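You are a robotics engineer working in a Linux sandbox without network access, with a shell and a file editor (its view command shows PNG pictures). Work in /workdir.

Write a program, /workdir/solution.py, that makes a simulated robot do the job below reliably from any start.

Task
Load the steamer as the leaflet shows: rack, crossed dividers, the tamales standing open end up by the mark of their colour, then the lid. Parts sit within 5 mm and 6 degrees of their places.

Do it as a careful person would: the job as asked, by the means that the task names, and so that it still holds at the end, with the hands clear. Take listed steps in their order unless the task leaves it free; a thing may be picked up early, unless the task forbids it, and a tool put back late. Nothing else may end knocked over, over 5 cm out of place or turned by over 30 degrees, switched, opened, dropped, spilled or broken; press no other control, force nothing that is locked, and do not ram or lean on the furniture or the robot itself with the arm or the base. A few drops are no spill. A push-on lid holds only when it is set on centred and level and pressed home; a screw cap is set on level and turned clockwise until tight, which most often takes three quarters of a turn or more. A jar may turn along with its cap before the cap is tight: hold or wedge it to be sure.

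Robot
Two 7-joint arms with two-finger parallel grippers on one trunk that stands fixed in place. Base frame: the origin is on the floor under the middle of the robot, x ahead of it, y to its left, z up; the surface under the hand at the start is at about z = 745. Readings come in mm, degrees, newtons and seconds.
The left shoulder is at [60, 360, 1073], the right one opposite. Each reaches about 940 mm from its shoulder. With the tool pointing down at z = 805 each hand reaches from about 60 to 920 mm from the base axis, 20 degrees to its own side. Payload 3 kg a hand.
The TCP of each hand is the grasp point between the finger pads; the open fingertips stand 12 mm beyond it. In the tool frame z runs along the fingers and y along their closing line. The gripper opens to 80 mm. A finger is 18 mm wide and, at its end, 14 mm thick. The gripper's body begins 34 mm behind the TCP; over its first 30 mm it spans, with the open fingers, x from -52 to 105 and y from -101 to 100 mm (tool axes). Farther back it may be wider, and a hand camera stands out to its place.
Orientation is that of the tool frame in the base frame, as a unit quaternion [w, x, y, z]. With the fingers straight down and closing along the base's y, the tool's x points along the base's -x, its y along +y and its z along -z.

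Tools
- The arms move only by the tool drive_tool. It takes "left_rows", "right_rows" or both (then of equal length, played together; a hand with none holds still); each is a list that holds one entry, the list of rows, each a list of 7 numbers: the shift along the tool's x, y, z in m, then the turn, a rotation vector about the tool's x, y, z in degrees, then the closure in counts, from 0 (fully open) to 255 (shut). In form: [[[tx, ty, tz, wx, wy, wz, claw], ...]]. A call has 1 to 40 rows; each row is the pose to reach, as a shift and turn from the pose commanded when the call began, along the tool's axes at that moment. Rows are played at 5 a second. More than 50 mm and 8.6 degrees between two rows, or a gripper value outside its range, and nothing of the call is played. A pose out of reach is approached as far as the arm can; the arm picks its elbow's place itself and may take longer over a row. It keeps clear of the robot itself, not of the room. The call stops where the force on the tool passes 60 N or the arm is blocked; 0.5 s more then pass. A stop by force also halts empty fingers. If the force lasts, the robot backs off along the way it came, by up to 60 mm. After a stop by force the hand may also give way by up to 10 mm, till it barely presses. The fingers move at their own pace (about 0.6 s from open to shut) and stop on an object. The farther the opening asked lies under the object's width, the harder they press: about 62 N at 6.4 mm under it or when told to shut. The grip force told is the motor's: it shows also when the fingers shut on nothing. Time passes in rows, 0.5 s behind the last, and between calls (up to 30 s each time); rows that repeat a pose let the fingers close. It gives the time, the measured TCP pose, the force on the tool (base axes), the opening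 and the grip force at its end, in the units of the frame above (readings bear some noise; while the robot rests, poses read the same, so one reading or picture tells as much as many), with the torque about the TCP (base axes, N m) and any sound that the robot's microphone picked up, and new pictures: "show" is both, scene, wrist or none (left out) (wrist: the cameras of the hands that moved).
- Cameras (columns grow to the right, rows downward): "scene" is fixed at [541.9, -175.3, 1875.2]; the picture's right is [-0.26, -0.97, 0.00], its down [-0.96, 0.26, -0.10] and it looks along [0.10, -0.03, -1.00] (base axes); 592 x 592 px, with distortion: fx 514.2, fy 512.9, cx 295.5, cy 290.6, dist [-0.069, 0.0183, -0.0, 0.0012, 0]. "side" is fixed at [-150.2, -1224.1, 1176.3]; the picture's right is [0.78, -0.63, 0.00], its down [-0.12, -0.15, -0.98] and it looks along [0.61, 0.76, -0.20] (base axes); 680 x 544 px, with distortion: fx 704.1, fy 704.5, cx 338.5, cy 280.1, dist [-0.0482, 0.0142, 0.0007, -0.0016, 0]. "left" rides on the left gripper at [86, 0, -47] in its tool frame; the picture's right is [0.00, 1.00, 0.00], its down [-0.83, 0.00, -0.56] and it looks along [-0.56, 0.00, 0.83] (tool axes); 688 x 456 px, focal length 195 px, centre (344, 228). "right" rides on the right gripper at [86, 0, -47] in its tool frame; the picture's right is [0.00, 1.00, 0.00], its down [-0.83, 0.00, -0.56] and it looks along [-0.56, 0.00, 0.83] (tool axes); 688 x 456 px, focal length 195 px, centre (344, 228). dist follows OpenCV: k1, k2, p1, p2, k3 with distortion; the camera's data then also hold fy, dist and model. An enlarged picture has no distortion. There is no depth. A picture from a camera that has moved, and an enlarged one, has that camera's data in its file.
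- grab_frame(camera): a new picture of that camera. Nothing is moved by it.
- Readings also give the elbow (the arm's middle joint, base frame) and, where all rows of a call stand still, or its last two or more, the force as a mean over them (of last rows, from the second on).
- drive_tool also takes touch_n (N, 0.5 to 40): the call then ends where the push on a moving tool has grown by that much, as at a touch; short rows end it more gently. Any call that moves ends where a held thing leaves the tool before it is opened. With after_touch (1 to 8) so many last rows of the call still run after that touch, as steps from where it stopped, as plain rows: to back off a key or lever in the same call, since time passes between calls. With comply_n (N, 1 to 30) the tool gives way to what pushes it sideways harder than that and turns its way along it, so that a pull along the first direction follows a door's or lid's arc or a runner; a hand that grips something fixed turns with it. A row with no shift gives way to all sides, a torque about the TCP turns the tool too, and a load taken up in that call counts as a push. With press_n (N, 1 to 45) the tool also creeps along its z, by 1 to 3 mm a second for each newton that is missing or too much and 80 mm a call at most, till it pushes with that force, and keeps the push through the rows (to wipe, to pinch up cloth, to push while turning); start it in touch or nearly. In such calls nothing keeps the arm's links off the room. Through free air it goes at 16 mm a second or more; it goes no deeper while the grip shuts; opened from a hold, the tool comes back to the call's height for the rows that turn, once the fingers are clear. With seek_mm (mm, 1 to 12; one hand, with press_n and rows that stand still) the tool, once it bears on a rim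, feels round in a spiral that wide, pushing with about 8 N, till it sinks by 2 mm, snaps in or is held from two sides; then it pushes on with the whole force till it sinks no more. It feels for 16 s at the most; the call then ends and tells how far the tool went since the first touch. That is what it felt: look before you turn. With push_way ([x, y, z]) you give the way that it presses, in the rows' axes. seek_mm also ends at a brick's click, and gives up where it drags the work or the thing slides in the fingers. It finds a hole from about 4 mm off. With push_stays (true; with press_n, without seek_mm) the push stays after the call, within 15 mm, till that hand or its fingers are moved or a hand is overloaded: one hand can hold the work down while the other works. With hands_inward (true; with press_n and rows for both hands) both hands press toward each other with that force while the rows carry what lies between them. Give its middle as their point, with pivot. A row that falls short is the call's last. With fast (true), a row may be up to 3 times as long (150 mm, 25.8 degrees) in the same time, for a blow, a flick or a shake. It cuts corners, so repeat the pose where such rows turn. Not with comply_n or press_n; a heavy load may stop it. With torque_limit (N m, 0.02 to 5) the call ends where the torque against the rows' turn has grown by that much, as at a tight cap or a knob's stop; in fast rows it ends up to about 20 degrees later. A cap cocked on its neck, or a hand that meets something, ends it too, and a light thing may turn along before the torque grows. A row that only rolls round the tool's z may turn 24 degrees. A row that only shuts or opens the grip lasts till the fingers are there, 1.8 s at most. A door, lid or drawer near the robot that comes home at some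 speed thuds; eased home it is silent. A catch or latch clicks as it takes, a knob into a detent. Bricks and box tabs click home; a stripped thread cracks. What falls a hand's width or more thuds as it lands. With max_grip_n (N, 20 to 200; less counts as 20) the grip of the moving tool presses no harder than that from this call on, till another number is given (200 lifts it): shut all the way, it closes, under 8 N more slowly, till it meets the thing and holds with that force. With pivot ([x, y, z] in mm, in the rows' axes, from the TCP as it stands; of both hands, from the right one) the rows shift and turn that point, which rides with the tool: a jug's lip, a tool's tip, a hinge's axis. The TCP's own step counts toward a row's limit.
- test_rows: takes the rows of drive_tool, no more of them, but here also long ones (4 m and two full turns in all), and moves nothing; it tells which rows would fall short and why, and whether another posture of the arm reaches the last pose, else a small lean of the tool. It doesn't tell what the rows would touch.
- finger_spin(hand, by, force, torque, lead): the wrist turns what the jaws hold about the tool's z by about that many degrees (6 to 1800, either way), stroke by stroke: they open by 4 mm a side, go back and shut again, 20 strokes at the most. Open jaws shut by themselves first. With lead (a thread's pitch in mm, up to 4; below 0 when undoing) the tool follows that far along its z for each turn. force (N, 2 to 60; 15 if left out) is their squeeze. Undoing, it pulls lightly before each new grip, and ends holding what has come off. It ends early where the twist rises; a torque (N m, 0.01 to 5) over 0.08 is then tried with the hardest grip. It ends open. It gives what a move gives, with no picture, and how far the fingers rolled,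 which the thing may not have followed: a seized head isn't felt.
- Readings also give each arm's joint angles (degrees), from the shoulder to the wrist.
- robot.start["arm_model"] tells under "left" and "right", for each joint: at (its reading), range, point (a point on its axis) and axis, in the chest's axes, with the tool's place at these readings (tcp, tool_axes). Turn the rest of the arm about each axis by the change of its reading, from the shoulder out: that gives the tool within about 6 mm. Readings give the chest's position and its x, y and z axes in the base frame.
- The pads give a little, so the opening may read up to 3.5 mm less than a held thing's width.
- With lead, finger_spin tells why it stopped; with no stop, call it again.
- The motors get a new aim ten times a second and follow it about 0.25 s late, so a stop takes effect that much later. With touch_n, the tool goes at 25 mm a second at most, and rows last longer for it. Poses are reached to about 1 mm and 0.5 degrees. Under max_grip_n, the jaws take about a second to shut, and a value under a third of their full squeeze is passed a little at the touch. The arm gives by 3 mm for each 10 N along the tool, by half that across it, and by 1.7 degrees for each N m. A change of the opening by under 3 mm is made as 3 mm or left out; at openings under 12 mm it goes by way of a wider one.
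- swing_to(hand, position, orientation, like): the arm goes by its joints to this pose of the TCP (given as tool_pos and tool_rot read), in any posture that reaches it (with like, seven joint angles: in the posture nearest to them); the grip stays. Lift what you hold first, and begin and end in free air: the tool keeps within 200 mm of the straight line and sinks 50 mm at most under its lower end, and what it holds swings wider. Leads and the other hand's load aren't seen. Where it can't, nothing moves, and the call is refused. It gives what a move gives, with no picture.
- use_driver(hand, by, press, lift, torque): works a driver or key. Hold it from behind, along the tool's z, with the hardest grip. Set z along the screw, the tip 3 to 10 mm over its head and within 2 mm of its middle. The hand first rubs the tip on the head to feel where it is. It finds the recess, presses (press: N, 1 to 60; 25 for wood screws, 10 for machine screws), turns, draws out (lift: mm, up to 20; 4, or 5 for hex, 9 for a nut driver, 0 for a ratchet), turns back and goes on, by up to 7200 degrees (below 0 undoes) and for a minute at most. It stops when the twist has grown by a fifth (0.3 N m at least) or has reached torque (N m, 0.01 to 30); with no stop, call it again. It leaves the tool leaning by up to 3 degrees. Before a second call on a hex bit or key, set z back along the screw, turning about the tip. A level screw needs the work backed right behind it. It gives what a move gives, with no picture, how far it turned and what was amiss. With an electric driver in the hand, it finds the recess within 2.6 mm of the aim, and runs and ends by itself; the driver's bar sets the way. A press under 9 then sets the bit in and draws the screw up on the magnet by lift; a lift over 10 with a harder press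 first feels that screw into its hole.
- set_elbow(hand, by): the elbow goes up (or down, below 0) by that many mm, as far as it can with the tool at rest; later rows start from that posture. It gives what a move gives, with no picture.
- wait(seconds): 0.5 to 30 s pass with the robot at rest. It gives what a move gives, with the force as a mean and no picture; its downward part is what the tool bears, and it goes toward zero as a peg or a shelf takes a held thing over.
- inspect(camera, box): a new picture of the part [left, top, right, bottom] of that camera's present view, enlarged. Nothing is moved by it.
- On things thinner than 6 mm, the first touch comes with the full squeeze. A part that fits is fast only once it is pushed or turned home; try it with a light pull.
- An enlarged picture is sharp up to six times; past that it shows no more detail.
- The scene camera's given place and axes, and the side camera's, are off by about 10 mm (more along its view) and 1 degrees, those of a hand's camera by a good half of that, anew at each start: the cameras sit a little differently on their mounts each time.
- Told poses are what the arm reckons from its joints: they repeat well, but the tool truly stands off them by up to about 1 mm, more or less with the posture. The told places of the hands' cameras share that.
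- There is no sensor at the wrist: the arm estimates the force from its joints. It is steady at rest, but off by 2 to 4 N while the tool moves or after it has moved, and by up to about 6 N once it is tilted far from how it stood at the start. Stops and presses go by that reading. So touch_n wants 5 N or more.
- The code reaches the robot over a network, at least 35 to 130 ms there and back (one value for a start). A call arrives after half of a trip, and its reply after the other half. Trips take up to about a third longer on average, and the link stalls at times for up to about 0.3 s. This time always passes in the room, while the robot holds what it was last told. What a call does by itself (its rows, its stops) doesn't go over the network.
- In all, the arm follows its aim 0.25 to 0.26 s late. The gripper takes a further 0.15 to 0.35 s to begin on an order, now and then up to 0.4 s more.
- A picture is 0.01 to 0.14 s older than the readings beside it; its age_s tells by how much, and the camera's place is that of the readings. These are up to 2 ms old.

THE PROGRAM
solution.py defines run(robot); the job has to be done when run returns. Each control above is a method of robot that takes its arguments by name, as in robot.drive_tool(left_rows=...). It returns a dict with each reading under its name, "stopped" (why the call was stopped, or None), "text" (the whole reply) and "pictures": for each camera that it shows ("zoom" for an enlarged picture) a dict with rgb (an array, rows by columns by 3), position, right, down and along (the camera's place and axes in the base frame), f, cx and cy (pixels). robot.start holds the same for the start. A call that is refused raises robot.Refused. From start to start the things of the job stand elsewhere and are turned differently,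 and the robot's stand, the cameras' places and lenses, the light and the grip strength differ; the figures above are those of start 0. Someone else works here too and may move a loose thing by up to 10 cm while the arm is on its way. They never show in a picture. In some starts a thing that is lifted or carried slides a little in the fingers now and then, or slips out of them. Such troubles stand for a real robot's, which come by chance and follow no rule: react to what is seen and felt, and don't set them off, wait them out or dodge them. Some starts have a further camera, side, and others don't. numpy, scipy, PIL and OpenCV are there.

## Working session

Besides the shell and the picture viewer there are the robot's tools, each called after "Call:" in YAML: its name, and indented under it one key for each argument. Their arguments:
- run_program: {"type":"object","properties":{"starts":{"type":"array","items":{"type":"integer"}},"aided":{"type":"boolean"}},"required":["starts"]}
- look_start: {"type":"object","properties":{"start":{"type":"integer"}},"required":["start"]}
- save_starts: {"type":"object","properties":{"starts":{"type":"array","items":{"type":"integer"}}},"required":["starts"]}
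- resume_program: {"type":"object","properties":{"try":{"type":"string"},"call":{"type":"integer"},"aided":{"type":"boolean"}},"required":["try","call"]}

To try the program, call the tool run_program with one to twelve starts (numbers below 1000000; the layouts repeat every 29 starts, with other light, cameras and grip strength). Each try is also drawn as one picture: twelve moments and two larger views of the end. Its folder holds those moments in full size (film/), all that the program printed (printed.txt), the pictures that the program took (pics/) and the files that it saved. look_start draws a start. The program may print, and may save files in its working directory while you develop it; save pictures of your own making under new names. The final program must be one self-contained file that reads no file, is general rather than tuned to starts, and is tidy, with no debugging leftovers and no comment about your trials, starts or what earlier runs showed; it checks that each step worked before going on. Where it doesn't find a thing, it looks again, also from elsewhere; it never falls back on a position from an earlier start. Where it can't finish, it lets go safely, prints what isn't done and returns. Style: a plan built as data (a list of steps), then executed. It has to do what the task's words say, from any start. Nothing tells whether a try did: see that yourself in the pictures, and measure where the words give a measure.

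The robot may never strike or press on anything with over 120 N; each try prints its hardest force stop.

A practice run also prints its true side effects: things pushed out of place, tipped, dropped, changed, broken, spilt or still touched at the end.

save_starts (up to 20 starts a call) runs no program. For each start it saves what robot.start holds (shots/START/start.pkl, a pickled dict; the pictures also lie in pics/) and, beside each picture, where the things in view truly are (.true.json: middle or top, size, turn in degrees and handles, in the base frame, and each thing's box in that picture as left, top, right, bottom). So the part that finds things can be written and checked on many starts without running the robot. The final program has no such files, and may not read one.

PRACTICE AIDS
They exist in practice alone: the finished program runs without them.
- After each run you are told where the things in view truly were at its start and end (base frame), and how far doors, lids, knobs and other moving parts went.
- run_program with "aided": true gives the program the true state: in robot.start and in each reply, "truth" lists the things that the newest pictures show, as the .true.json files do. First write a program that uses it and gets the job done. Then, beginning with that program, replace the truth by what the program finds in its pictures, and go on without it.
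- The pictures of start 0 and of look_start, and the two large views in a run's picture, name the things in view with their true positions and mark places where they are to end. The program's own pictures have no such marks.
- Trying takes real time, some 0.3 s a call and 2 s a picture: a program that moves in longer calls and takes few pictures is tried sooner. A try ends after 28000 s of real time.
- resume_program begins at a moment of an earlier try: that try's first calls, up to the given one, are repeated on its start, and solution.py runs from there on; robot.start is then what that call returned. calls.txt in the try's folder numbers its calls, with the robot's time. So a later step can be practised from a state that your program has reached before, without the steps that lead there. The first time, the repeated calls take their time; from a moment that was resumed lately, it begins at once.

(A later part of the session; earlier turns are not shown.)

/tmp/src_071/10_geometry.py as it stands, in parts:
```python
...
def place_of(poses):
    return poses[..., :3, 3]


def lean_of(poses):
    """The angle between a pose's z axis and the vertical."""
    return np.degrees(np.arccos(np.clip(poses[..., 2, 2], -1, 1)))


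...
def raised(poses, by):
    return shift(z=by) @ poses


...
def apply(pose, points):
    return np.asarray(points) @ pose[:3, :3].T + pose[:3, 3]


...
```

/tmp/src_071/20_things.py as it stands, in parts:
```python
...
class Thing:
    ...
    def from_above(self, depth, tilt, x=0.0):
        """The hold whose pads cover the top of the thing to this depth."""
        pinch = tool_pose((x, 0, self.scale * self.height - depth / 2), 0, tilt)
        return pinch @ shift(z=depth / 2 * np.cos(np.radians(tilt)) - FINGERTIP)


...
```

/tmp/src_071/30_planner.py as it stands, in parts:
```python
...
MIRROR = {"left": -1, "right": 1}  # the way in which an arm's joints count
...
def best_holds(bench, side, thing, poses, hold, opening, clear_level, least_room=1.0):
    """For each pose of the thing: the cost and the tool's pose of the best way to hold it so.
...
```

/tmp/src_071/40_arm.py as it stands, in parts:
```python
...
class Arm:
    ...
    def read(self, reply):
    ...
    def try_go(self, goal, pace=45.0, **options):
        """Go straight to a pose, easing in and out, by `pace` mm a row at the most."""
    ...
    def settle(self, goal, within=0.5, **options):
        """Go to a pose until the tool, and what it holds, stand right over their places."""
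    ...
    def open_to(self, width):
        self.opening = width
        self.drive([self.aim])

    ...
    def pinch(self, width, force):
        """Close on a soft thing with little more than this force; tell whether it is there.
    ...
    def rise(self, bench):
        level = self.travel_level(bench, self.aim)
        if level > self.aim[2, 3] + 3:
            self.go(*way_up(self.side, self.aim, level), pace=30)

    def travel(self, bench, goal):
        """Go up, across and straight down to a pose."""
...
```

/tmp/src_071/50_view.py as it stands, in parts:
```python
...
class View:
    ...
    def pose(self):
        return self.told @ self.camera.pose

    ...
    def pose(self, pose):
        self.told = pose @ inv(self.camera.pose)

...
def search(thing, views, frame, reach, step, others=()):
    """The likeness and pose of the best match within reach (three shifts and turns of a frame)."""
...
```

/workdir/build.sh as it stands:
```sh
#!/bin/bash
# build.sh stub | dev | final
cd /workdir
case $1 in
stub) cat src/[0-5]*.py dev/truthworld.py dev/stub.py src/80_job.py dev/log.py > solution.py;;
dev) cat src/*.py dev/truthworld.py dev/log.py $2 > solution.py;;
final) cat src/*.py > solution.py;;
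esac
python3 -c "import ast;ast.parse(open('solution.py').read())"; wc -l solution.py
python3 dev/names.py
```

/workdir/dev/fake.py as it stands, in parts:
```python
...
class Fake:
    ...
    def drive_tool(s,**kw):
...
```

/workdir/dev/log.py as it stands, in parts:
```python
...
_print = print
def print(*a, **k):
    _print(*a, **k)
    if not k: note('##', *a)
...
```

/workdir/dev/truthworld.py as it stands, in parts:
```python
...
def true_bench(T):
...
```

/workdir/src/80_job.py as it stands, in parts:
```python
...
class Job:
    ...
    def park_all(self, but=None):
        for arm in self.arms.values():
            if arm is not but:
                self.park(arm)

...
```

Call:
run_program:
  starts: [4101,4104]
  aided: true

```text
start 4101: the program ran to its end; ended at 1484 s after 1082 calls; force stops 0; side effects: ts tamal red2 broken; ts tamal pink2 broken; picture: runs/075_start4101/film.png
truly, at the start (base frame, mm): steamer pot middle [762.0, 10.0, 839.0], turned -87.0 degrees; steamer rack middle [823.0, 278.0, 789.0], turned -87.0 degrees; lower divider middle [826.0, 152.0, 810.0], turned 3.0 degrees; upper divider middle [843.0, -121.0, 810.0], turned 3.0 degrees; green tamal middle [659.0, -395.0, 805.0], turned 70.0 degrees; green tamal middle [646.0, -180.0, 814.0], turned -87.0 degrees; green tamal middle [687.0, 258.0, 814.0], turned -87.0 degrees; red tamal middle [717.0, -245.0, 814.0], turned -87.0 degrees; red tamal middle [691.0, 188.0, 814.0], turned -87.0 degrees; red tamal middle [616.0, 323.0, 814.0], turned -87.0 degrees; pink tamal middle [713.0, -176.0, 814.0], turned -87.0 degrees; pink tamal middle [655.0, 397.0, 805.0], turned -160.0 degrees; pink tamal middle [620.0, 254.0, 814.0], turned -87.0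 degrees; yellow tamal middle [721.0, -314.0, 814.0], turned -87.0 degrees; yellow tamal middle [650.0, -249.0, 814.0], turned -87.0 degrees; yellow tamal middle [624.0, 184.0, 814.0], turned -87.0 degrees
truly, at the end (base frame, mm): steamer pot middle [697.0, 22.0, 838.0], turned -87.0 degrees; steamer rack middle [696.0, 21.0, 792.0], turned -44.0 degrees; lower divider middle [697.0, 22.0, 840.0], turned -87.0 degrees; upper divider middle [697.0, 21.0, 840.0], turned 3.0 degrees; green tamal middle [726.0, -3.0, 845.0], turned 104.0 degrees; green tamal middle [719.0, -35.0, 845.0], turned -135.0 degrees; green tamal middle [759.0, 3.0, 845.0], turned -54.0 degrees; red tamal middle [722.0, 50.0, 845.0], turned -145.0 degrees; red tamal middle [717.0, 86.0, 845.0], turned 36.0 degrees; red tamal middle [758.0, 45.0, 845.0], turned -45.0 degrees; pink tamal middle [634.0, 42.0, 845.0], turned 107.0 degrees; pink tamal middle [668.0, 45.0, 845.0], turned -40.0 degrees; pink tamal middle [673.0, 88.0, 845.0], turned 167.0 degrees; yellow tamal middle [636.0, -3.0, 845.0], turned -74.0 degrees; yellow tamal middle [669.0, -3.0, 845.0], turned 27.0 degrees; yellow tamal middle [682.0, -38.0, 845.0], turned 26.0 degrees
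stand each green tamal by its mark: the green tamal has slipped out
stand each red tamal by its mark: the red tamal has slipped out
stand each pink tamal by its mark: the pink tamal has slipped out
stand each pink tamal by its mark: the pink tamal has slipped out
stand each pink tamal by its mark: the pink tamal has shifted in the fingers
The steamer is loaded.

start 4104: the program ran to its end; ended at 362 s after 221 calls; force stops 0; side effects: none; picture: runs/075_start4104/film.png
truly, at the start (base frame, mm): steamer pot middle [795.0, -178.0, 841.0], turned -93.0 degrees; steamer rack middle [888.0, 85.0, 791.0], turned -93.0 degrees; lower divider middle [876.0, -43.0, 812.0], turned -3.0 degrees; upper divider middle [860.0, -318.0, 812.0], turned -3.0 degrees; green tamal middle [675.0, -525.0, 817.0], turned -91.0 degrees; green tamal middle [656.0, -355.0, 817.0], turned -93.0 degrees; green tamal middle [748.0, 80.0, 817.0], turned -93.0 degrees; red tamal middle [720.0, -429.0, 817.0], turned -93.0 degrees; red tamal middle [744.0, 10.0, 817.0], turned -93.0 degrees; red tamal middle [684.0, 154.0, 817.0], turned -93.0 degrees; pink tamal middle [724.0, -359.0, 817.0], turned -93.0 degrees; pink tamal middle [758.0, 224.0, 807.0], turned 82.0 degrees; pink tamal middle [680.0, 84.0, 817.0], turned -93.0 degrees; yellow tamal middle [716.0, -499.0, 817.0], turned -93.0 degrees; yellow tamal middle [652.0, -425.0, 817.0], turned -93.0 degrees; yellow tamal middle [676.0, 14.0, 817.0], turned -93.0 degrees
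truly, at the end (base frame, mm): steamer pot middle [728.0, -188.0, 841.0], turned -92.0 degrees; steamer rack middle [731.0, -187.0, 794.0], turned -95.0 degrees; lower divider middle [876.0, -43.0, 812.0], turned -3.0 degrees; upper divider middle [860.0, -318.0, 812.0], turned -3.0 degrees; green tamal middle [675.0, -525.0, 817.0], turned -91.0 degrees; green tamal middle [656.0, -355.0, 817.0], turned -93.0 degrees; green tamal middle [748.0, 80.0, 817.0], turned -93.0 degrees; red tamal middle [720.0, -429.0, 817.0], turned -93.0 degrees; red tamal middle [744.0, 10.0, 817.0], turned -93.0 degrees; red tamal middle [684.0, 154.0, 817.0], turned -93.0 degrees; pink tamal middle [724.0, -359.0, 817.0], turned -93.0 degrees; pink tamal middle [758.0, 224.0, 807.0], turned 82.0 degrees; pink tamal middle [680.0, 84.0, 817.0], turned -93.0 degrees; yellow tamal middle [716.0, -499.0, 817.0], turned -93.0 degrees; yellow tamal middle [652.0, -425.0, 817.0], turned -93.0 degrees; yellow tamal middle [676.0, 14.0, 817.0], turned -93.0 degrees
put in the lower divider: no grasp brings the divider to the rack
put in the lower divider: no grasp brings the divider to the rack
put in the lower divider: no grasp brings the divider to the rack
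put in the lower divider: no grasp brings the divider to the rack
put in the lower divider: no grasp brings the divider to the rack
put in the lower divider: no grasp brings the divider to the rack
Not done: put in the lower divider; cross it with the upper divider; stand each green tamal by its mark; stand each red tamal by its mark; stand each pink tamal by its mark; stand each yellow tamal by its mark; see that all tamales stand; put on the lid; clear the hands
```

```bash
cd /workdir; cat > dev/ws2.py <<'E'
import sys,re,numpy as np
def parse(l):
    m=re.search(r'\[\s*(\S+)\s+(\S+)\s+(\S+?)\s*\] F \[\s*(\S+)\s+(\S+)\s+(\S+?)\s*\] w (\S+) (\S+)',l)
    return [float(l.split()[1])]+[float(x) for x in m.groups()] if m else None
for run in sys.argv[1:]:
    L=list(open(f'/workdir/runs/{run}/log.txt'));i=0;ap=''
    while i<len(L):
        if L[i].startswith('== approach'): ap=L[i][12:].strip()
        if ' wedge ' in L[i]:
            j=i
            while ' wedge ' in L[j]: j+=1
            s=np.array([parse(l) for l in L[i-1:j+1]])
            print(L[i].split()[0],ap,'w0',s[0,7],'SLIP' if any('slipped' in l for l in L[j:j+4]) else '')
            print('   sq',s[:,8].tolist(),'dw',(s[:,7]-s[0,7]).round(1).tolist()[1:],'Fz',(s[:,6]-s[0,6]).round(1).tolist()[1:])
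            i=j
        else: i+=1
E
python3 dev/ws2.py 075_start4101 | sed 's/, / /g'
```

```text
171 green tamal left lean 5 w0 24.6 SLIP
   sq [1.3 1.5 2.8 2.9 3.1 3.2 7.2 0.1] dw [0.0 0.3 0.6 0.6 0.6 1.7 2.3] Fz [2.7 3.2 3.6 5.0 6.6 3.8 0.1]
227 green tamal left lean 5 w0 24.4 
   sq [1.0 1.8 2.4 3.5 3.7 5.2 3.1] dw [0.2 0.5 0.5 0.8 1.1 0.5] Fz [2.7 2.2 5.6 3.7 4.3 -1.9]
277 green tamal right lean 5 w0 24.4 
   sq [1.5 2.0 2.6 2.1 4.7 3.1 7.1 5.0] dw [0.2 0.2 0.5 0.8 0.5 1.6 0.8] Fz [1.5 3.8 4.3 1.7 5.2 2.3 -3.2]
319 green tamal right lean 0 w0 25.2 
   sq [1.0 1.3 1.2 1.6 1.7 2.4 1.8 2.6 2.8 3.4 3.4 4.0 3.8 3.6 4.7] dw [0.0 0.0 0.3 0.3 0.3 0.3 0.6 0.6 0.6 0.6 0.8 1.1 1.1 1.1] Fz [2.0 3.3 3.9 4.0 5.9 5.9 7.1 7.7 9.0 9.2 10.1 11.4 11.6 -3.1]
376 red tamal left lean 5 w0 24.4 
   sq [1.4 1.9 2.4 2.6 4.0 5.2 3.8] dw [0.2 0.2 0.5 0.5 1.1 0.5] Fz [0.8 6.3 7.2 3.0 2.7 -2.1]
423 red tamal left lean 0 w0 24.4 SLIP
   sq [1.0 1.3 1.5 3.5 4.8 2.5 6.1 0.1] dw [0.2 0.2 0.5 0.8 0.5 1.4 2.2] Fz [1.4 2.1 2.2 2.0 4.2 0.0 0.9]
486 red tamal left lean 0 w0 22.4 
   sq [1.7 1.9 2.5 2.5 3.0 4.1 4.3 5.5 4.1] dw [0.3 0.3 0.3 0.6 0.6 0.8 1.1 0.6] Fz [2.0 3.6 3.9 2.5 3.9 5.0 10.4 0.4]
534 red tamal right lean 5 w0 24.4 
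   sq [1.3 1.5 1.7 3.5 2.4 3.6 4.0 5.8 3.4] dw [0.0 0.2 0.5 0.5 0.5 0.8 1.1 0.8] Fz [2.1 3.2 4.0 5.8 5.4 7.0 7.1 -1.7]
576 pink tamal right lean 5 w0 24.9 
   sq [1.4 1.7 1.6 2.3 3.3 4.3 5.0 2.9] dw [0.0 0.3 0.3 0.6 0.9 1.1 0.6] Fz [4.4 2.5 4.8 4.9 4.8 5.0 -1.8]
620 pink tamal left lean 0 w0 24.4 SLIP
   sq [1.6 2.4 2.6 2.3 2.3 3.5 14.6 0.2] dw [0.2 0.5 0.5 0.5 0.8 -4.5 -1.4] Fz [2.6 2.0 2.8 5.1 5.4 4.4 -0.6]
671 pink tamal left lean 0 w0 24.1 SLIP
   sq [1.3 1.3 2.7 2.9 3.0 2.9 4.5 14.8 0.0] dw [0.0 0.3 0.5 0.5 0.5 0.8 -4.2 -0.6] Fz [2.1 3.8 2.7 1.6 4.2 9.5 3.4 -0.1]
750 pink tamal left lean 0 w0 20.4 
   sq [1.1 1.6 1.3 3.0 3.3 2.9 4.2 3.8 4.9 4.0] dw [0.3 0.3 0.6 0.6 0.6 0.9 0.9 0.9 0.9] Fz [1.9 2.5 2.8 2.6 4.8 3.2 5.0 6.1 -1.4]
831 pink tamal left lean 1 w0 20.4 
   sq [1.3 2.1 2.4 2.8 2.6 4.7 4.9 3.8] dw [0.3 0.3 0.6 0.3 0.9 1.2 0.9] Fz [3.5 4.9 3.9 3.8 4.2 3.9 0.3]
879 pink tamal left lean 10 w0 24.4 
   sq [1.7 1.0 2.2 2.5 2.4 2.6 3.0 3.3 3.5 4.0 3.5 5.0 4.7] dw [0.0 0.0 0.0 0.0 0.2 0.2 0.5 0.5 0.5 0.5 0.8 0.8] Fz [2.0 3.8 5.0 5.3 6.4 7.0 8.0 8.7 9.3 9.8 11.0 0.2]
927 yellow tamal left lean 0 w0 24.4 
   sq [1.8 1.5 2.4 2.7 4.0 5.5 3.4] dw [0.0 0.0 0.2 0.5 1.1 0.2] Fz [1.4 2.8 2.9 1.7 6.7 -2.0]
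977 yellow tamal right lean 0 w0 24.4 
   sq [1.7 1.3 2.5 2.8 4.0 5.3 3.2] dw [0.0 0.0 0.2 0.5 1.1 0.5] Fz [1.7 2.5 4.0 3.7 4.5 -0.9]
1018 yellow tamal right lean 0 w0 24.9 
   sq [1.3 0.6 1.4 2.0 2.8 3.4 4.3 4.1 3.4 7.1 4.2] dw [0.0 0.3 0.6 0.6 0.9 1.4 1.1 0.9 2.0 1.1] Fz [0.0 1.7 4.5 3.6 2.7 3.2 3.9 6.3 2.5 -0.4]
```

```bash
cd /workdir; L=runs/075_start4101/log.txt; for n in 160 612; do awk -v n=$n '$1>=n && $1<=n+19 && $1+0>0' $L | sed -E 's/ q .*//; s/ +/ /g; s/close_on take//' | cut -c1-110; echo; done; grep -l "pinch\|claw\|open_to" dev/*.py; ls runs | grep -E "^0(0|1|2|3)" | tr '\n' ' ' | sed 's/_start/:/g'; ls *.md notes* 2>/dev/null; cat dev/stub.py
```

```text
160 253.9 l  [685.4 256.3 874.6] F [ 1.2 0.6 -1.3] w 40.9 0.1
161 255.1 l pinch  [685.3 256.4 874.6] F [ 1.2 0.6 -1.4] w 29.1 0.1
162 255.8 l pinch  [685.4 256.4 874.6] F [ 1.2 0.6 -1.4] w 29.1 0.1
163 256.6 l pinch  [685.4 256.4 874.6] F [ 1.2 0.6 -1.4] w 29.1 0.0
164 257.8 l pinch  [685.4 256.4 874.7] F [ 1.6 0.6 -1.2] w 26.0 0.4
165 258.8 l pinch  [685.4 256.4 874.7] F [ 1.4 0.6 -1.3] w 31.9 0.0
166 259.9 l pinch  [685.4 256.5 874.7] F [ 1.4 0.6 -1.3] w 28.0 0.1
167 261.2 l pinch  [685.4 256.5 874.7] F [ 1.4 0.6 -1.3] w 25.2 0.2
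168 262.4 l pinch  [685.4 256.5 874.7] F [ 1.3 0.6 -1.3] w 32.2 0.1
169 263.5 l pinch  [685.4 256.5 874.7] F [ 1.4 0.6 -1.4] w 27.2 0.1
170 264.8 l pinch  [685.4 256.5 874.7] F [ 1.4 0.5 -1.3] w 24.6 1.3
171 265.5 l wedge  [685.6 256.6 874.6] F [1.4 1. 1.4] w 24.6 1.5
172 266.3 l wedge  [685.3 256.6 873.7] F [1.1 0.7 1.9] w 24.9 2.8
173 267.0 l wedge  [685.3 256.8 873.1] F [0.7 0.9 2.3] w 25.2 2.9
174 267.8 l wedge  [685.4 256.7 872.4] F [0.6 1.3 3.7] w 25.2 3.1
175 268.5 l wedge  [685.6 256.7 871.7] F [0.5 0.7 5.3] w 25.2 3.2
176 269.4 l wedge  [685.9 256.9 869. ] F [1.5 0.2 2.5] w 26.3 7.2
177 271.2 l take [685.6 256.5 903.6] F [ 2. 0.4 -1.2] w 26.9 0.1
178 272.2 r holds take [ 350.7 -378.8 1087. ] F [0.2 3.5 1.3] w 80.1 0.2
179 273.3 r holds withdraw look_again [ 350.7 -378.8 1087. ] F [0.1 3.4 1.3] w 80.1 0.0

612 844.9 l pinch  [618.6 253.2 875.3] F [ 1.8 1.1 -0.4] w 29.1 0.0
613 846.2 l pinch  [618.6 253.2 875.3] F [ 2. 1.1 -0.3] w 26.0 0.2
614 847.3 l pinch  [618.6 253.1 875.3] F [ 1.8 1.2 -0.4] w 31.9 0.1
615 848.3 l pinch  [618.6 253.1 875.3] F [ 1.9 1.1 -0.4] w 28.0 0.1
616 849.6 l pinch  [618.6 253.1 875.3] F [ 1.9 1.2 -0.3] w 25.2 0.0
617 850.8 l pinch  [618.6 253.1 875.3] F [ 1.9 1.2 -0.4] w 32.2 0.0
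618 851.7 l pinch  [618.6 253.1 875.3] F [ 1.8 1.1 -0.4] w 27.2 0.1
619 853.0 l pinch  [618.6 253.1 875.3] F [ 1.8 1.3 -0.4] w 24.4 1.6
620 853.7 l wedge  [618.7 253. 875. ] F [1.7 0.9 2.2] w 24.6 2.4
621 854.5 l wedge  [618.7 253. 874.3] F [1.9 1. 1.6] w 24.9 2.6
622 855.2 l wedge  [618.8 252.9 873.9] F [1.6 1.1 2.4] w 24.9 2.3
623 856.0 l wedge  [618.7 252.8 873. ] F [0.8 1.2 4.7] w 24.9 2.3
624 857.5 l wedge  [619.1 252.9 870.3] F [1. 1.3 5. ] w 25.2 3.5
625 859.0 l wedge  [618.7 253.3 869. ] F [1.5 1.3 4. ] w 19.9 14.6
626 861.5 l take [618.3 253. 903.7] F [ 1.2 -0.6 -1. ] w 23.0 0.2
627 862.5 r holds take [ 350.3 -378.3 1089. ] F [-0.4 1.8 -0.4] w 79.8 0.1
628 863.6 r holds withdraw look_again [ 350.3 -378.3 1089. ] F [-0.4 1.7 -0.3] w 79.8 0.1
629 864.7 l release withdraw look_again [618.3 253. 903.7] F [ 1.1 -0.6 -1. ] w 31.1 0.1
630 866.2 l rise travel park [618.3 252.3 951.5] F [ 0.8 0.5 -1.2] w 31.1 0.2
631 869.8 l cross travel park [ 350.4 378.6 1088. ] F [ 0.8 -1.3 -1.2] w 31.1 0.1

dev/base0.py
dev/log.py
dev/x6.py
dev/x7.py
dev/x8.py
003:0 004:1 005:1 005:18 005:24 006:0 007:0 008:0 009:0 010:0 011:0 011:1 011:18 011:21 011:23 011:28 011:4 011:6 011:7 011:9 012:0 013:0 014:28 014:5 015:0 015:14 015:18 015:24 015:3 015:4 015:5 015:7 016:3 016:7 017:3 017:7 018:14 018:3 018:32 018:36 018:7 019:3 019:32 020:3 020:61 020:90 021:3 021:36 021:43 021:61 021:90 022:3 022:36 022:90 023:36 023:90 024:36 024:61 024:90 025:90 026:90 027:32 027:36 027:61 027:90 028:29 028:30 028:36 028:39 028:45 028:47 028:48 028:50 028:51 028:52 028:53 028:57 029:3 029:32 029:5 029:7 030:3 031:3 031:30 031:36 031:5 031:61 031:7 032:61 033:61 034:61 034:90 035:36 035:61 035:90 036:61 036:90 037:90 038:90 039:61 039:90 

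class Eyes:
    def __init__(self, robot, arms):
        self.robot = robot; self.arms = arms
        self.cameras = {n: Camera(robot, n, arms.get(n)) for n in ('scene', 'left', 'right')}
    def tag(self, v):
        v.truth = self.robot.last['truth']; return v
    def survey(self, job):
        seen = {(t['name'], tuple(t['centre'])): t for t in self.robot.start['truth']}
        job.bench = self.bench = b = true_bench(list(seen.values()))
        for side, sg in (('right', -1), ('left', 1)):
            arm = job.use(side)
            for x, y, z, yaw in ((-260, 250, 260, 0), (-120, 225, 250, 0), (-210, 110, 250, 0)):
                c = np.array([tool_pose(place_of(b.at(x - d, sg * y, z)), yaw) for d in range(0, 200, 15)])
                arm.travel(b, c[np.argmax(room_at(b, side, c, 80) > 2)]); self.cameras[side].whole()
                if x == -260: self.cameras[side].look_at(apply(arm.pose, grid((-14, 14), (-62, 62), (-12, 16))))
        job.recover()
        return b
    def look(self, arm, *things):
        return self.tag(self.cameras[arm.side].look(*things))
    def find(self, thing, T):
        c = [t for t in T if t['name'].endswith(thing.name)]
        return min(c, key=lambda t: norm(t['centre'] - thing.middle(thing.pose)), default=None)
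    def measure(self, thing, views):
        if thing.name == 'lid':
            v = views[-1]; top = thing.pose @ shift(z=38 * thing.scale); g = grid(np.arange(-40, 40, .5), np.arange(-40, 40, .5), [0])
            uv = v.project(apply(top, g)).astype(np.float32).reshape(160, 160, 2)
            m = cv2.remap(v.rgb, uv, None, 1, borderMode=cv2.BORDER_REPLICATE).astype(np.float32); m = m[..., 0] * 2 - m[..., 2]
            d = cv2.GaussianBlur(m, (0, 0), 16)[30:-30, 30:-30]; i = np.unravel_index(d.argmin(), d.shape); e = g.reshape(160, 160, 3)[30:-30, 30:-30][i]
            note('lid', e); thing.pose = thing.pose @ shift(*e) if len(views) == 1 else thing.pose; return
        t = self.find(thing, views[-1].truth)
        if t is None: raise Setback('no truth for ' + thing.name)
        e = t['centre'] - thing.middle(thing.pose); note('   truth', thing.name, e, t['tilt'], t['yaw'])
        if sys._getframe(1).f_code.co_name in ('set_in', 'set_aside'): print(thing.name[0], *e.round().astype(int), t['tilt'], end='; ')
        if norm(e) > 5 and thing.name == 'pot': print('\n pot moved', SPY.n, e, t['yaw'])
        elif norm(e) > 20: raise Setback('%s moved by %s at call %d' % (thing.name, e, SPY.n))
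        thing.pose = shift(*e * [1, 1, abs(e[2]) > 2]) @ thing.pose
        if thing.name == 'pot': thing.pose = moved_to(true_pose(t, self.bench), place_of(thing.pose))
    def measure_held(self, arm, pot=None):
        thing = arm.held; v = self.look(arm, *([thing] + [pot] * bool(pot)))
        if pot and 'tamal' not in thing.name: self.cameras['left' if arm.side == 'right' else 'right'].look(thing, pot)
        if pot and self.find(pot, v.truth): self.measure(pot, [v])
        t = self.find(thing, v.truth)
        if t:
            e = t['centre'] - thing.middle(thing.pose); note('   held', thing.name, e, t['tilt'], t['yaw'])
            if norm(e) > 2.5: print('\n  held', SPY.n, thing.name, 'tool', e @ arm.pose[:3, :3], t['tilt'], arm.width)
            if 1.5 < norm(e) < 25: thing.pose = shift(*e) @ thing.pose; arm.hold = inv(thing.pose) @ arm.pose
        if arm.width < 1: raise Setback('dropped %s %d' % (thing.name, SPY.n))
    def look_again(self, job):
        b = self.bench; v = self.tag(self.cameras['scene'].whole())
        for y in (200, -200): self.cameras['scene'].look_at(apply(b.pose, grid((-280, 110), (y - 250, y + 250), (0, 100))))
        self.cameras['scene'].look(b.pot, margin=30)
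        T = list(v.truth)
        for thing in sorted([t for t in b.things if self.find(t, T)], key=lambda t: norm(self.find(t, T)['centre'] - t.middle(t.pose))):
            t = self.find(thing, T)
            if t is None: print('lost', thing.name); continue
            T.remove(t)
            if norm(t['centre'] - thing.middle(thing.pose)) > 4:
                print('  now', t['name'], apply(inv(b.pose), t['centre']).round(), t['tilt']); thing.pose = true_pose(t, b)
                if t['tilt'] > 12: thing.seat = np.eye(4); raise RuntimeError("lying")
```

```bash
cd /workdir; head -50 dev/x6.py; echo ......; head -40 dev/x7.py; echo ......; head -40 dev/x8.py; echo .....; cat dev/truthworld.py
```

```text
def _run(robot):
    job = Job(robot); R = robot.robot
    seen = {(t['name'], tuple(t['centre'])): t for t in robot.start['truth']}
    job.bench = job.eyes.bench = b = true_bench(list(seen.values())); rng = np.random.default_rng(1)
    def rd(r): return '%.1f/%.1f%s' % (r[side + '_gripper_width'], r[side + '_finger_force'], 'S' if r['stopped'] else '')
    def row(ws, dz=0, **k):
        r = R.drive_tool(**{side + '_rows': [[[0,0,dz/1000*(i+1)/len(ws),0,0,0,255*(1-w/80)] for i, w in enumerate(ws)]]}, **k); arm.read(r); arm.opening = ws[-1]
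        arm.aim = arm.pose
        return rd(r)
    for side in ['right']:
        arm = job.arms[side]; job.park_all(but=arm); arm.robot = R; arm.rise(b)
        for n, t in enumerate([t for t in b.things if 'tamal' in t.name and apply(inv(b.pose), place_of(t.pose))[1] * MIRROR[side] < 0 and lean_of(t.pose) < 5]):
            cc, p = best_holds(b, side, t, t.pose[None], t.from_above(10, 0), 42, 0)
            if cc[0] == np.inf: continue
            arm.open_to(36); arm.travel(b, p[0]); arm.settle(p[0])
            by, force, lead = ((-200, 4, -1), (-6, 4, -1), (-60, 6, -.1), (-200, 2, -.1), (200, 4, -1), (-400, 8, -1))[n]
            t0 = R.wait(seconds=.5)['time_s']
            r = R.finger_spin(hand=side, by=by, force=force, lead=lead); arm.read(r); arm.aim = arm.pose
            extra = [l[:150] for l in r['text'].split('\n') if l.strip() and not l.startswith(('left_', 'right_', 'chest', 'time_s', 'truth'))]
            d = inv(p[0]) @ arm.pose
            print(by, force, lead, '%.1fs' % (r['time_s'] - t0), rd(r), place_of(d), turn_of(d), extra, rd(R.wait(seconds=2)), end=' ')
            if arm.squeeze > .8:
                w = arm.width - 1.2
                print(row([w] * 3, -20), row([w] * 3, 20 - d[2, 3]), end=' ')
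            print(); row([40] * 3)
        arm.rise(b)
......

def _run(robot):
    job = Job(robot)
    seen = {(t['name'], tuple(t['centre'])): t for t in robot.start['truth']}
    job.bench = job.eyes.bench = b = true_bench(list(seen.values())); rng = np.random.default_rng(1)
    for side in job.arms:
        arm = job.arms[side]; job.park_all(but=arm); arm.rise(b)
        for n, t in enumerate([t for t in b.things if 'tamal' in t.name and apply(inv(b.pose), place_of(t.pose))[1] * MIRROR[side] < 0 and lean_of(t.pose) < 5]):
            cc, p = best_holds(b, side, t, t.pose[None], t.from_above(10, (0, 15, 30)[n % 3]), 42, 0)
            if cc[0] == np.inf: continue
            p = shift(*rng.normal(0, .6, 3)) @ p[0]
            arm.open_to(41); arm.travel(b, raised(p, 4)); arm.settle(raised(p, 4))
            for i in range(2):
                n0 = robot.n; ok = arm.pinch(25 * b.scale, TOUCH); n1 = robot.n; f0 = arm.squeeze
                arm.wedge(TAPER_GRIP); o = (n1 - n0 + 1) // 3, f0, 10 + p[2, 3] - arm.pose[2, 3], arm.squeeze; q = moved_to(p, place_of(arm.pose))
                arm.try_go(raised(p, 35), pace=10)
                if i:
                    arm.try_go(raised(p, 150), pace=30); arm.try_go(shift(-60, 100 * MIRROR[side], 150) @ p); robot.wait(seconds=20); arm.try_go(raised(p, 150)); arm.try_go(raised(p, 35), pace=30)
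                f = arm.squeeze; arm.try_go(raised(q, 3), pace=8)
                _print('%d/%.0f d%.0f %.1f>%.1f' % (*o, f), end=' '); arm.release()
                if not ok or f < .8: break
                arm.open_to(41); arm.go(raised(p, 4))
            _print('|', end=' ')
        _print(); arm.rise(b)
......

def _run(robot):
    job = Job(robot); R = robot.robot
    seen = {(t['name'], tuple(t['centre'])): t for t in robot.start['truth']}
    job.bench = job.eyes.bench = b = true_bench(list(seen.values())); rng = np.random.default_rng(1)
    arm = job.arms['left']; job.park_all(but=arm); arm.rise(b); t = b.named('rack')[0]
    def where():
        x = [x for x in R.inspect(camera='left', box=[250, 150, 450, 350])['truth'] if 'rack' in x['name']][0]; return np.array(x['centre']), x['yaw']
    home = t.middle(t.pose); now = home; yaw = 0; first = True
    for depth, tilt, force, wide, lean in [(9, 0, 200, 4, l) for l in (.3, .6, 1, 2)]:
        cc, p = best_holds(b, 'left', t, t.pose[None], t.from_above(depth, tilt), 30, 0); p = p[0]
        _print(lean, end=': ')
        for i in range(8):
            q = shift(*(now - home)[:2] + rng.normal(0, .5, 2)) @ p
            arm.open_to(30)
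            if first: arm.travel(b, raised(q, 30)); first = False
            arm.go(raised(q, 30), q, pace=15); arm.opening = 0; arm.drive([arm.aim] * 3, max_grip_n=force)
            g = arm.pose; arm.go(raised(q, 30), raised(p, 68) @ turn(*ring(lean, 0, 45 * i)), pace=15); robot.wait(seconds=3); was = apply(arm.pose @ inv(g), now)
            arm.open_to(arm.width + wide); now, y = where()
            _print('%.0f,%.0f/%.0f' % (*((now - was) * [1, 1, 0] @ p[:3, :3])[:2], wrapped(y - yaw)), end='  '); yaw = y
        _print()
.....


def true_pose(t, bench):
    c = np.array(t['centre'], float); h = t['size'][2] if t['tilt'] < 12 else max(t['size'])
    if 'tamal' in t['name']: h = 103 * bench.scale
    yaw = t['yaw'] + (90 if 'pot' in t['name'] else 0)
    if 'tamal' in t['name'] and t['tilt'] > 12:
        return moved_to(bench.pose, c) @ turn(x=-t['tilt']) @ shift(z=-h / 2)
    return shift(*c) @ turn(z=yaw) @ shift(z=-h / 2)


def true_bench(T):
    D = sorted([t for t in T if 'divider' in t['name']], key=lambda t: t['name'])
    lo, up = [np.array(t['centre']) for t in D]
    O = (lo + up) / 2; k = np.mean([D[0]['size'][0] / 162] + [max(t['size']) / 233.3 for t in T if 'pot' in t['name']])
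    O[2] = np.mean([t['centre'][2] - k * h / 2 for t in T for n, h in (('pot', 150), ('rack', 52), ('divider', 93)) if n in t['name']] + [D[0]['foot_top_z'][0]])
    b = Bench(Table('table', 1.0, shift(*O) @ turn(z=heading(lo - up) - 90)), k)
    for t in T:
        n = t['name'].replace('steamer ', '')
        b.things.append(Tamal(n.split()[0], k) if 'tamal' in n else {'pot': Pot, 'rack': Rack}.get(n, Divider)(n, k)); b.things[-1].pose = true_pose(t, b)
    b.things.append(Lid('lid', k, b.at(-4, -262)))
    return b
```

```bash
cd /workdir; cat > dev/x11.py <<'E'

def _run(robot):
    job = Job(robot); R = robot.robot
    seen = {(t['name'], tuple(t['centre'])): t for t in robot.start['truth']}
    job.bench = job.eyes.bench = b = true_bench(list(seen.values()))
    side = 'left'; T = [0]
    def rd(r):
        dt = r['time_s'] - T[0]; T[0] = r['time_s']
        return '%.1f/%.1f%s(%.1f)' % (r[side + '_gripper_width'], r[side + '_finger_force'], 'S' if r['stopped'] else '', dt)
    def row(ws, wig=0, **k):
        T[0] = R.wait(seconds=.5)['time_s'] if k.pop('clock', 0) else T[0]
        r = R.drive_tool(**{side + '_rows': [[[0, 0, 0, 0, 0, wig * ((len(ws) - 1 - i) % 2), 255 * (1 - w / 80)] for i, w in enumerate(ws)]]}, **k); arm.read(r); arm.opening = ws[-1]
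        return rd(r)
    arm = job.arms[side]; job.park_all(but=arm); arm.robot = R; arm.rise(b)
    ts = [t for t in b.things if 'tamal' in t.name and apply(inv(b.pose), place_of(t.pose))[1] * MIRROR[side] < 0 and lean_of(t.pose) < 5]
    def goto(t):
        cc, p = best_holds(b, side, t, t.pose[None], t.from_above(10, 0), 42, 0)
        arm.open_to(40); arm.travel(b, p[0]); arm.settle(p[0])
    goto(ts[0])
    arm.pinch(26 * b.scale, 2.0); w = arm.width; _print('pinch', w, arm.squeeze)
    _print('up', *['%.1f:%s' % (d, row([w + d])) for d in np.arange(1.0, 2.9, .2) if arm.squeeze > .6])
    arm.open_to(34); arm.pinch(w + .5, 2.0); w = arm.width; _print('pinch', w, arm.squeeze)
    _print('down', *['%.1f:%s' % (d, row([w + d] * 5)) for d in np.arange(.4, -2.1, -.2) if arm.squeeze < 7])
    def touch():
        arm.open_to(34); arm.pinch(w + 1, .8); return arm.width, '%.1f/%.1f' % (arm.width, arm.squeeze)
    for d, n, wig in ((2.3, 1, .3), (2.8, 1, .3), (2.3, 2, .3), (2.8, 2, .3), (2.8, 3, .3), (2.8, 1, 0), (3.5, 1, .3), (3.5, 2, .3)):
        u, s = touch()
        _print(d, n, wig, s, row([u - d] * n + [u - .6] * (4 - n % 2), wig, clock=1), rd(R.wait(seconds=2)))
    for d, n, wig in ((1, 1, .3), (1.5, 1, .3), (2, 1, .3), (1.5, 2, .3), (1.5, 3, .3), (1.5, 1, 0)):
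        arm.open_to(34); arm.open_to(w + 2.2)
        _print('free', d, n, wig, row([w - d] * n + [w + .5] * (4 - n % 2), wig, clock=1), rd(R.wait(seconds=2)))
    arm.open_to(40)
E
./build.sh dev dev/x11.py
```

```text
1978 solution.py
```

Call:
run_program:
  starts: [4101,4095]
  aided: true

```text
start 4101: the program ran to its end; ended at 432 s after 360 calls; force stops 0; side effects: ts tamal green2 broken; picture: runs/076_start4101/film.png
truly, at the start (base frame, mm): steamer pot middle [762.0, 10.0, 839.0], turned -87.0 degrees; steamer rack middle [823.0, 278.0, 789.0], turned -87.0 degrees; lower divider middle [826.0, 152.0, 810.0], turned 3.0 degrees; upper divider middle [843.0, -121.0, 810.0], turned 3.0 degrees; green tamal middle [659.0, -395.0, 805.0], turned 70.0 degrees; green tamal middle [646.0, -180.0, 814.0], turned -87.0 degrees; green tamal middle [687.0, 258.0, 814.0], turned -87.0 degrees; red tamal middle [717.0, -245.0, 814.0], turned -87.0 degrees; red tamal middle [691.0, 188.0, 814.0], turned -87.0 degrees; red tamal middle [616.0, 323.0, 814.0], turned -87.0 degrees; pink tamal middle [713.0, -176.0, 814.0], turned -87.0 degrees; pink tamal middle [655.0, 397.0, 805.0], turned -160.0 degrees; pink tamal middle [620.0, 254.0, 814.0], turned -87.0 degrees; yellow tamal middle [721.0, -314.0, 814.0], turned -87.0 degrees; yellow tamal middle [650.0, -249.0, 814.0], turned -87.0 degrees; yellow tamal middle [624.0, 184.0, 814.0], turned -87.0 degrees
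truly, at the end (base frame, mm): steamer pot middle [763.0, 10.0, 839.0], turned -87.0 degrees; steamer rack middle [823.0, 278.0, 789.0], turned -87.0 degrees; lower divider middle [826.0, 152.0, 810.0], turned 3.0 degrees; upper divider middle [843.0, -121.0, 810.0], turned 3.0 degrees; green tamal middle [659.0, -395.0, 805.0], turned 70.0 degrees; green tamal middle [646.0, -180.0, 814.0], turned -87.0 degrees; green tamal middle [684.0, 258.0, 814.0], turned -87.0 degrees; red tamal middle [717.0, -245.0, 814.0], turned -87.0 degrees; red tamal middle [691.0, 188.0, 814.0], turned -87.0 degrees; red tamal middle [616.0, 323.0, 814.0], turned -87.0 degrees; pink tamal middle [713.0, -176.0, 814.0], turned -87.0 degrees; pink tamal middle [655.0, 397.0, 805.0], turned -160.0 degrees; pink tamal middle [620.0, 254.0, 814.0], turned -87.0 degrees; yellow tamal middle [721.0, -314.0, 814.0], turned -87.0 degrees; yellow tamal middle [650.0, -249.0, 814.0], turned -87.0 degrees; yellow tamal middle [624.0, 184.0, 814.0], turned -87.0 degrees
pinch 26.0 1.5
up 1.0:26.0/1.6(22.5) 1.2:26.0/1.8(0.8) 1.4:26.0/2.1(0.8) 1.6:26.0/2.7(0.7) 1.8:26.0/2.4(0.8) 2.0:29.1/0.1(1.2)
pinch 26.0 2.0
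down 0.4:26.0/1.9(11.7) 0.2:26.0/1.8(1.5) 0.0:26.0/2.4(1.6) -0.2:26.0/2.8(1.5) -0.4:26.0/2.5(1.6) -0.6:26.0/2.9(1.5) -0.8:25.8/2.7(1.6) -1.0:25.8/2.3(1.6) -1.2:25.8/2.9(1.5) -1.4:25.8/1.9(1.6) -1.6:25.2/5.0(1.9) -1.8:25.2/5.6(1.6) -2.0:25.2/4.9(1.5)
2.3 1 0.3 26.6/1.2 25.8/0.1(1.9) 25.8/0.2(2.5)
2.8 1 0.3 22.4/2.1 22.1/2.8(1.4) 22.1/2.8(2.5)
2.3 2 0.3 22.4/1.8 21.0/5.9(1.7) 21.0/6.1(2.6)
2.8 2 0.3 22.1/1.9 21.0/0.0(1.8) 21.0/0.1(2.5)
2.8 3 0.3 18.5/2.2 17.6/7.7(1.8) 17.6/7.1(2.5)
2.8 1 0 19.0/2.0 17.9/6.0(1.8) 17.9/6.1(2.5)
3.5 1 0.3 19.3/1.6 18.5/0.0(1.9) 18.5/0.0(2.5)
3.5 2 0.3 24.6/0.1 23.8/0.0(1.8) 23.8/0.2(2.5)
free 1 1 0.3 24.6/0.0(1.3) 24.6/0.1(2.6)
free 1.5 1 0.3 24.6/0.1(1.4) 24.6/0.1(2.5)
free 2 1 0.3 26.6/0.0(1.8) 26.6/0.0(2.6)
free 1.5 2 0.3 24.6/0.0(1.8) 24.6/0.0(2.5)
free 1.5 3 0.3 24.6/0.1(1.8) 24.6/0.0(2.5)
free 1.5 1 0 24.6/0.1(1.6) 24.6/0.1(2.5)

start 4095: the program ran to its end; ended at 380 s after 313 calls; force stops 0; side effects: ts tamal green2 broken; picture: runs/076_start4095/film.png
truly, at the start (base frame, mm): steamer pot middle [692.0, -63.0, 836.0], turned 85.0 degrees; steamer rack middle [851.0, 188.0, 784.0], turned -93.0 degrees; lower divider middle [839.0, 59.0, 806.0], turned -3.0 degrees; upper divider middle [823.0, -221.0, 806.0], turned -3.0 degrees; green tamal middle [608.0, -400.0, 811.0], turned -93.0 degrees; green tamal middle [616.0, -258.0, 811.0], turned -93.0 degrees; green tamal middle [709.0, 183.0, 811.0], turned -93.0 degrees; red tamal middle [681.0, -333.0, 811.0], turned -93.0 degrees; red tamal middle [705.0, 112.0, 811.0], turned -93.0 degrees; red tamal middle [644.0, 257.0, 811.0], turned -93.0 degrees; pink tamal middle [685.0, -262.0, 811.0], turned -93.0 degrees; pink tamal middle [799.0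, 299.0, 811.0], turned 165.0 degrees; pink tamal middle [640.0, 186.0, 811.0], turned -93.0 degrees; yellow tamal middle [677.0, -404.0, 811.0], turned -93.0 degrees; yellow tamal middle [612.0, -329.0, 811.0], turned -93.0 degrees; yellow tamal middle [636.0, 116.0, 811.0], turned -93.0 degrees
truly, at the end (base frame, mm): steamer pot middle [692.0, -63.0, 836.0], turned 85.0 degrees; steamer rack middle [851.0, 188.0, 784.0], turned -93.0 degrees; lower divider middle [839.0, 59.0, 806.0], turned -3.0 degrees; upper divider middle [823.0, -221.0, 806.0], turned -3.0 degrees; green tamal middle [608.0, -400.0, 811.0], turned -93.0 degrees; green tamal middle [616.0, -258.0, 811.0], turned -93.0 degrees; green tamal middle [709.0, 183.0, 811.0], turned -93.0 degrees; red tamal middle [681.0, -333.0, 811.0], turned -93.0 degrees; red tamal middle [705.0, 112.0, 811.0], turned -93.0 degrees; red tamal middle [644.0, 257.0, 811.0], turned -93.0 degrees; pink tamal middle [685.0, -262.0, 811.0], turned -93.0 degrees; pink tamal middle [799.0, 299.0, 811.0], turned 165.0 degrees; pink tamal middle [640.0, 186.0, 811.0], turned -93.0 degrees; yellow tamal middle [677.0, -404.0, 811.0], turned -93.0 degrees; yellow tamal middle [612.0, -329.0, 811.0], turned -93.0 degrees; yellow tamal middle [636.0, 116.0, 811.0], turned -93.0 degrees
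pinch 27.4 2.2
up 1.0:27.4/1.7(17.5) 1.2:27.4/2.6(0.8) 1.4:27.4/2.9(0.7) 1.6:27.4/2.5(0.8) 1.8:27.4/2.0(0.7) 2.0:27.4/2.2(0.7) 2.2:30.4/0.0(1.3)
pinch 27.2 2.6
down 0.4:27.2/3.2(12.2) 0.2:27.2/2.5(1.6) 0.0:27.2/3.4(1.5) -0.2:27.2/3.2(1.5) -0.4:27.2/3.5(1.6) -0.6:27.2/3.1(1.5) -0.8:26.8/3.9(2.0) -1.0:26.8/4.3(1.5) -1.2:26.8/4.9S(1.0) -1.4:25.6/0.0S(0.4) -1.6:25.6/0.1(1.5) -1.8:25.6/0.0(1.6) -2.0:25.6/0.1(1.5)
2.3 1 0.3 24.0/1.7 23.6/3.0(1.3) 23.6/3.1(2.5)
2.8 1 0.3 24.0/2.7 23.2/0.1(1.8) 23.2/0.0(2.5)
2.3 2 0.3 22.4/1.6 21.0/9.4(1.7) 21.0/9.2(2.6)
2.8 2 0.3 22.4/1.9 20.6/12.9(1.7) 20.6/12.9(2.6)
2.8 3 0.3 22.2/2.8 20.6/13.8(1.7) 20.6/13.9(2.6)
2.8 1 0 22.2/2.5 20.6/14.4(1.8) 20.6/14.1(2.5)
3.5 1 0.3 22.2/2.7 21.8/3.7(1.3) 21.8/3.8(2.6)
3.5 2 0.3 22.8/0.9 22.4/0.1(1.8) 22.6/0.1(2.5)
free 1 1 0.3 26.6/0.1(1.3) 26.6/0.0(2.6)
free 1.5 1 0.3 28.6/0.0(2.0) 28.6/0.0(2.6)
free 2 1 0.3 28.6/0.0(1.9) 28.6/0.0(2.5)
free 1.5 2 0.3 28.6/0.1(2.3) 28.6/0.1(2.5)
free 1.5 3 0.3 28.6/0.2(1.7) 28.6/0.0(2.6)
free 1.5 1 0 28.6/0.0(1.8) 28.6/0.0(2.6)
```

```bash
cd /workdir; uptime; ps aux --sort=-%cpu | head -4 | cut -c1-150; cat > dev/x12.py <<'E'

def _run(robot):
    job = Job(robot); R = robot.robot
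    seen = {(t['name'], tuple(t['centre'])): t for t in robot.start['truth']}
    job.bench = job.eyes.bench = b = true_bench(list(seen.values()))
    side = 'left'; T = [0]
    def rd(r):
        dt = r['time_s'] - T[0]; T[0] = r['time_s']
        return '%.1f/%.1f%s' % (r[side + '_gripper_width'], r[side + '_finger_force'], 'S' if r['stopped'] else '')
    def row(ws, wig=0, **k):
        r = R.drive_tool(**{side + '_rows': [[[0, 0, 0, 0, 0, wig * ((len(ws) - 1 - i) % 2), 255 * (1 - w / 80)] for i, w in enumerate(ws)]]}, **k); arm.read(r); arm.opening = ws[-1]
        return rd(r)
    arm = job.arms[side]; job.park_all(but=arm); arm.robot = R; arm.rise(b)
    ts = [t for t in b.things if 'tamal' in t.name and apply(inv(b.pose), place_of(t.pose))[1] * MIRROR[side] < 0 and lean_of(t.pose) < 5]
    for t, kind, top in zip(ts, 'ABB', (6, 6, 4)):
        cc, p = best_holds(b, side, t, t.pose[None], t.from_above(10, 0), 42, 0)
        arm.open_to(40); arm.travel(b, p[0]); arm.settle(p[0])
        start = 26 * b.scale + 3.5; _print(t.name, kind, end=': ')
        for i in range(12):
            arm.open_to(start); u = arm.width; f0 = arm.squeeze
            s = row([u - 2.25]) if kind == 'A' else row([u - 2.25] * 2 + [u - .8] * 3, .3)
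            h = arm.width - u + 3; f = arm.squeeze; row([arm.width + 1])
            if f > .4: _print('%.1f%s>h%.1f f%.1f,%.1f' % (u, '*' * (f0 > .4), h, f, arm.squeeze), end='  ')
            if f + arm.squeeze > 2 * top: break
            start -= .8 if f < .4 else .45
            arm.open_to(start + 4.5)
        arm.try_go(raised(arm.aim, 8), pace=5); w = arm.width
        _print('\n  lifted', w, arm.squeeze, *['%.1f:%s' % (d, row([w + d] * 3)) for d in np.arange(.6, -1.9, -.3) if .5 < arm.squeeze < 9 and top < 5])
    arm.open_to(40)
E
./build.sh dev dev/x12.py
```

```text
 09:55:17 up 1 day,  7:21,  0 users,  load average: 0.11, 0.04, 0.03
USER       PID %CPU %MEM    VSZ   RSS TTY      STAT START   TIME COMMAND
root        51  0.7  0.0      0     0 ?        S    Jan04  13:54 [kswapd0]
root         1  0.4  0.3  67420 14648 ?        S<Ll Jan04   7:48 /process_api --firecracker-init --addr 0.0.0.0:2024 --max-ws-buffer-size 32768 --bloc
1975 solution.py
```

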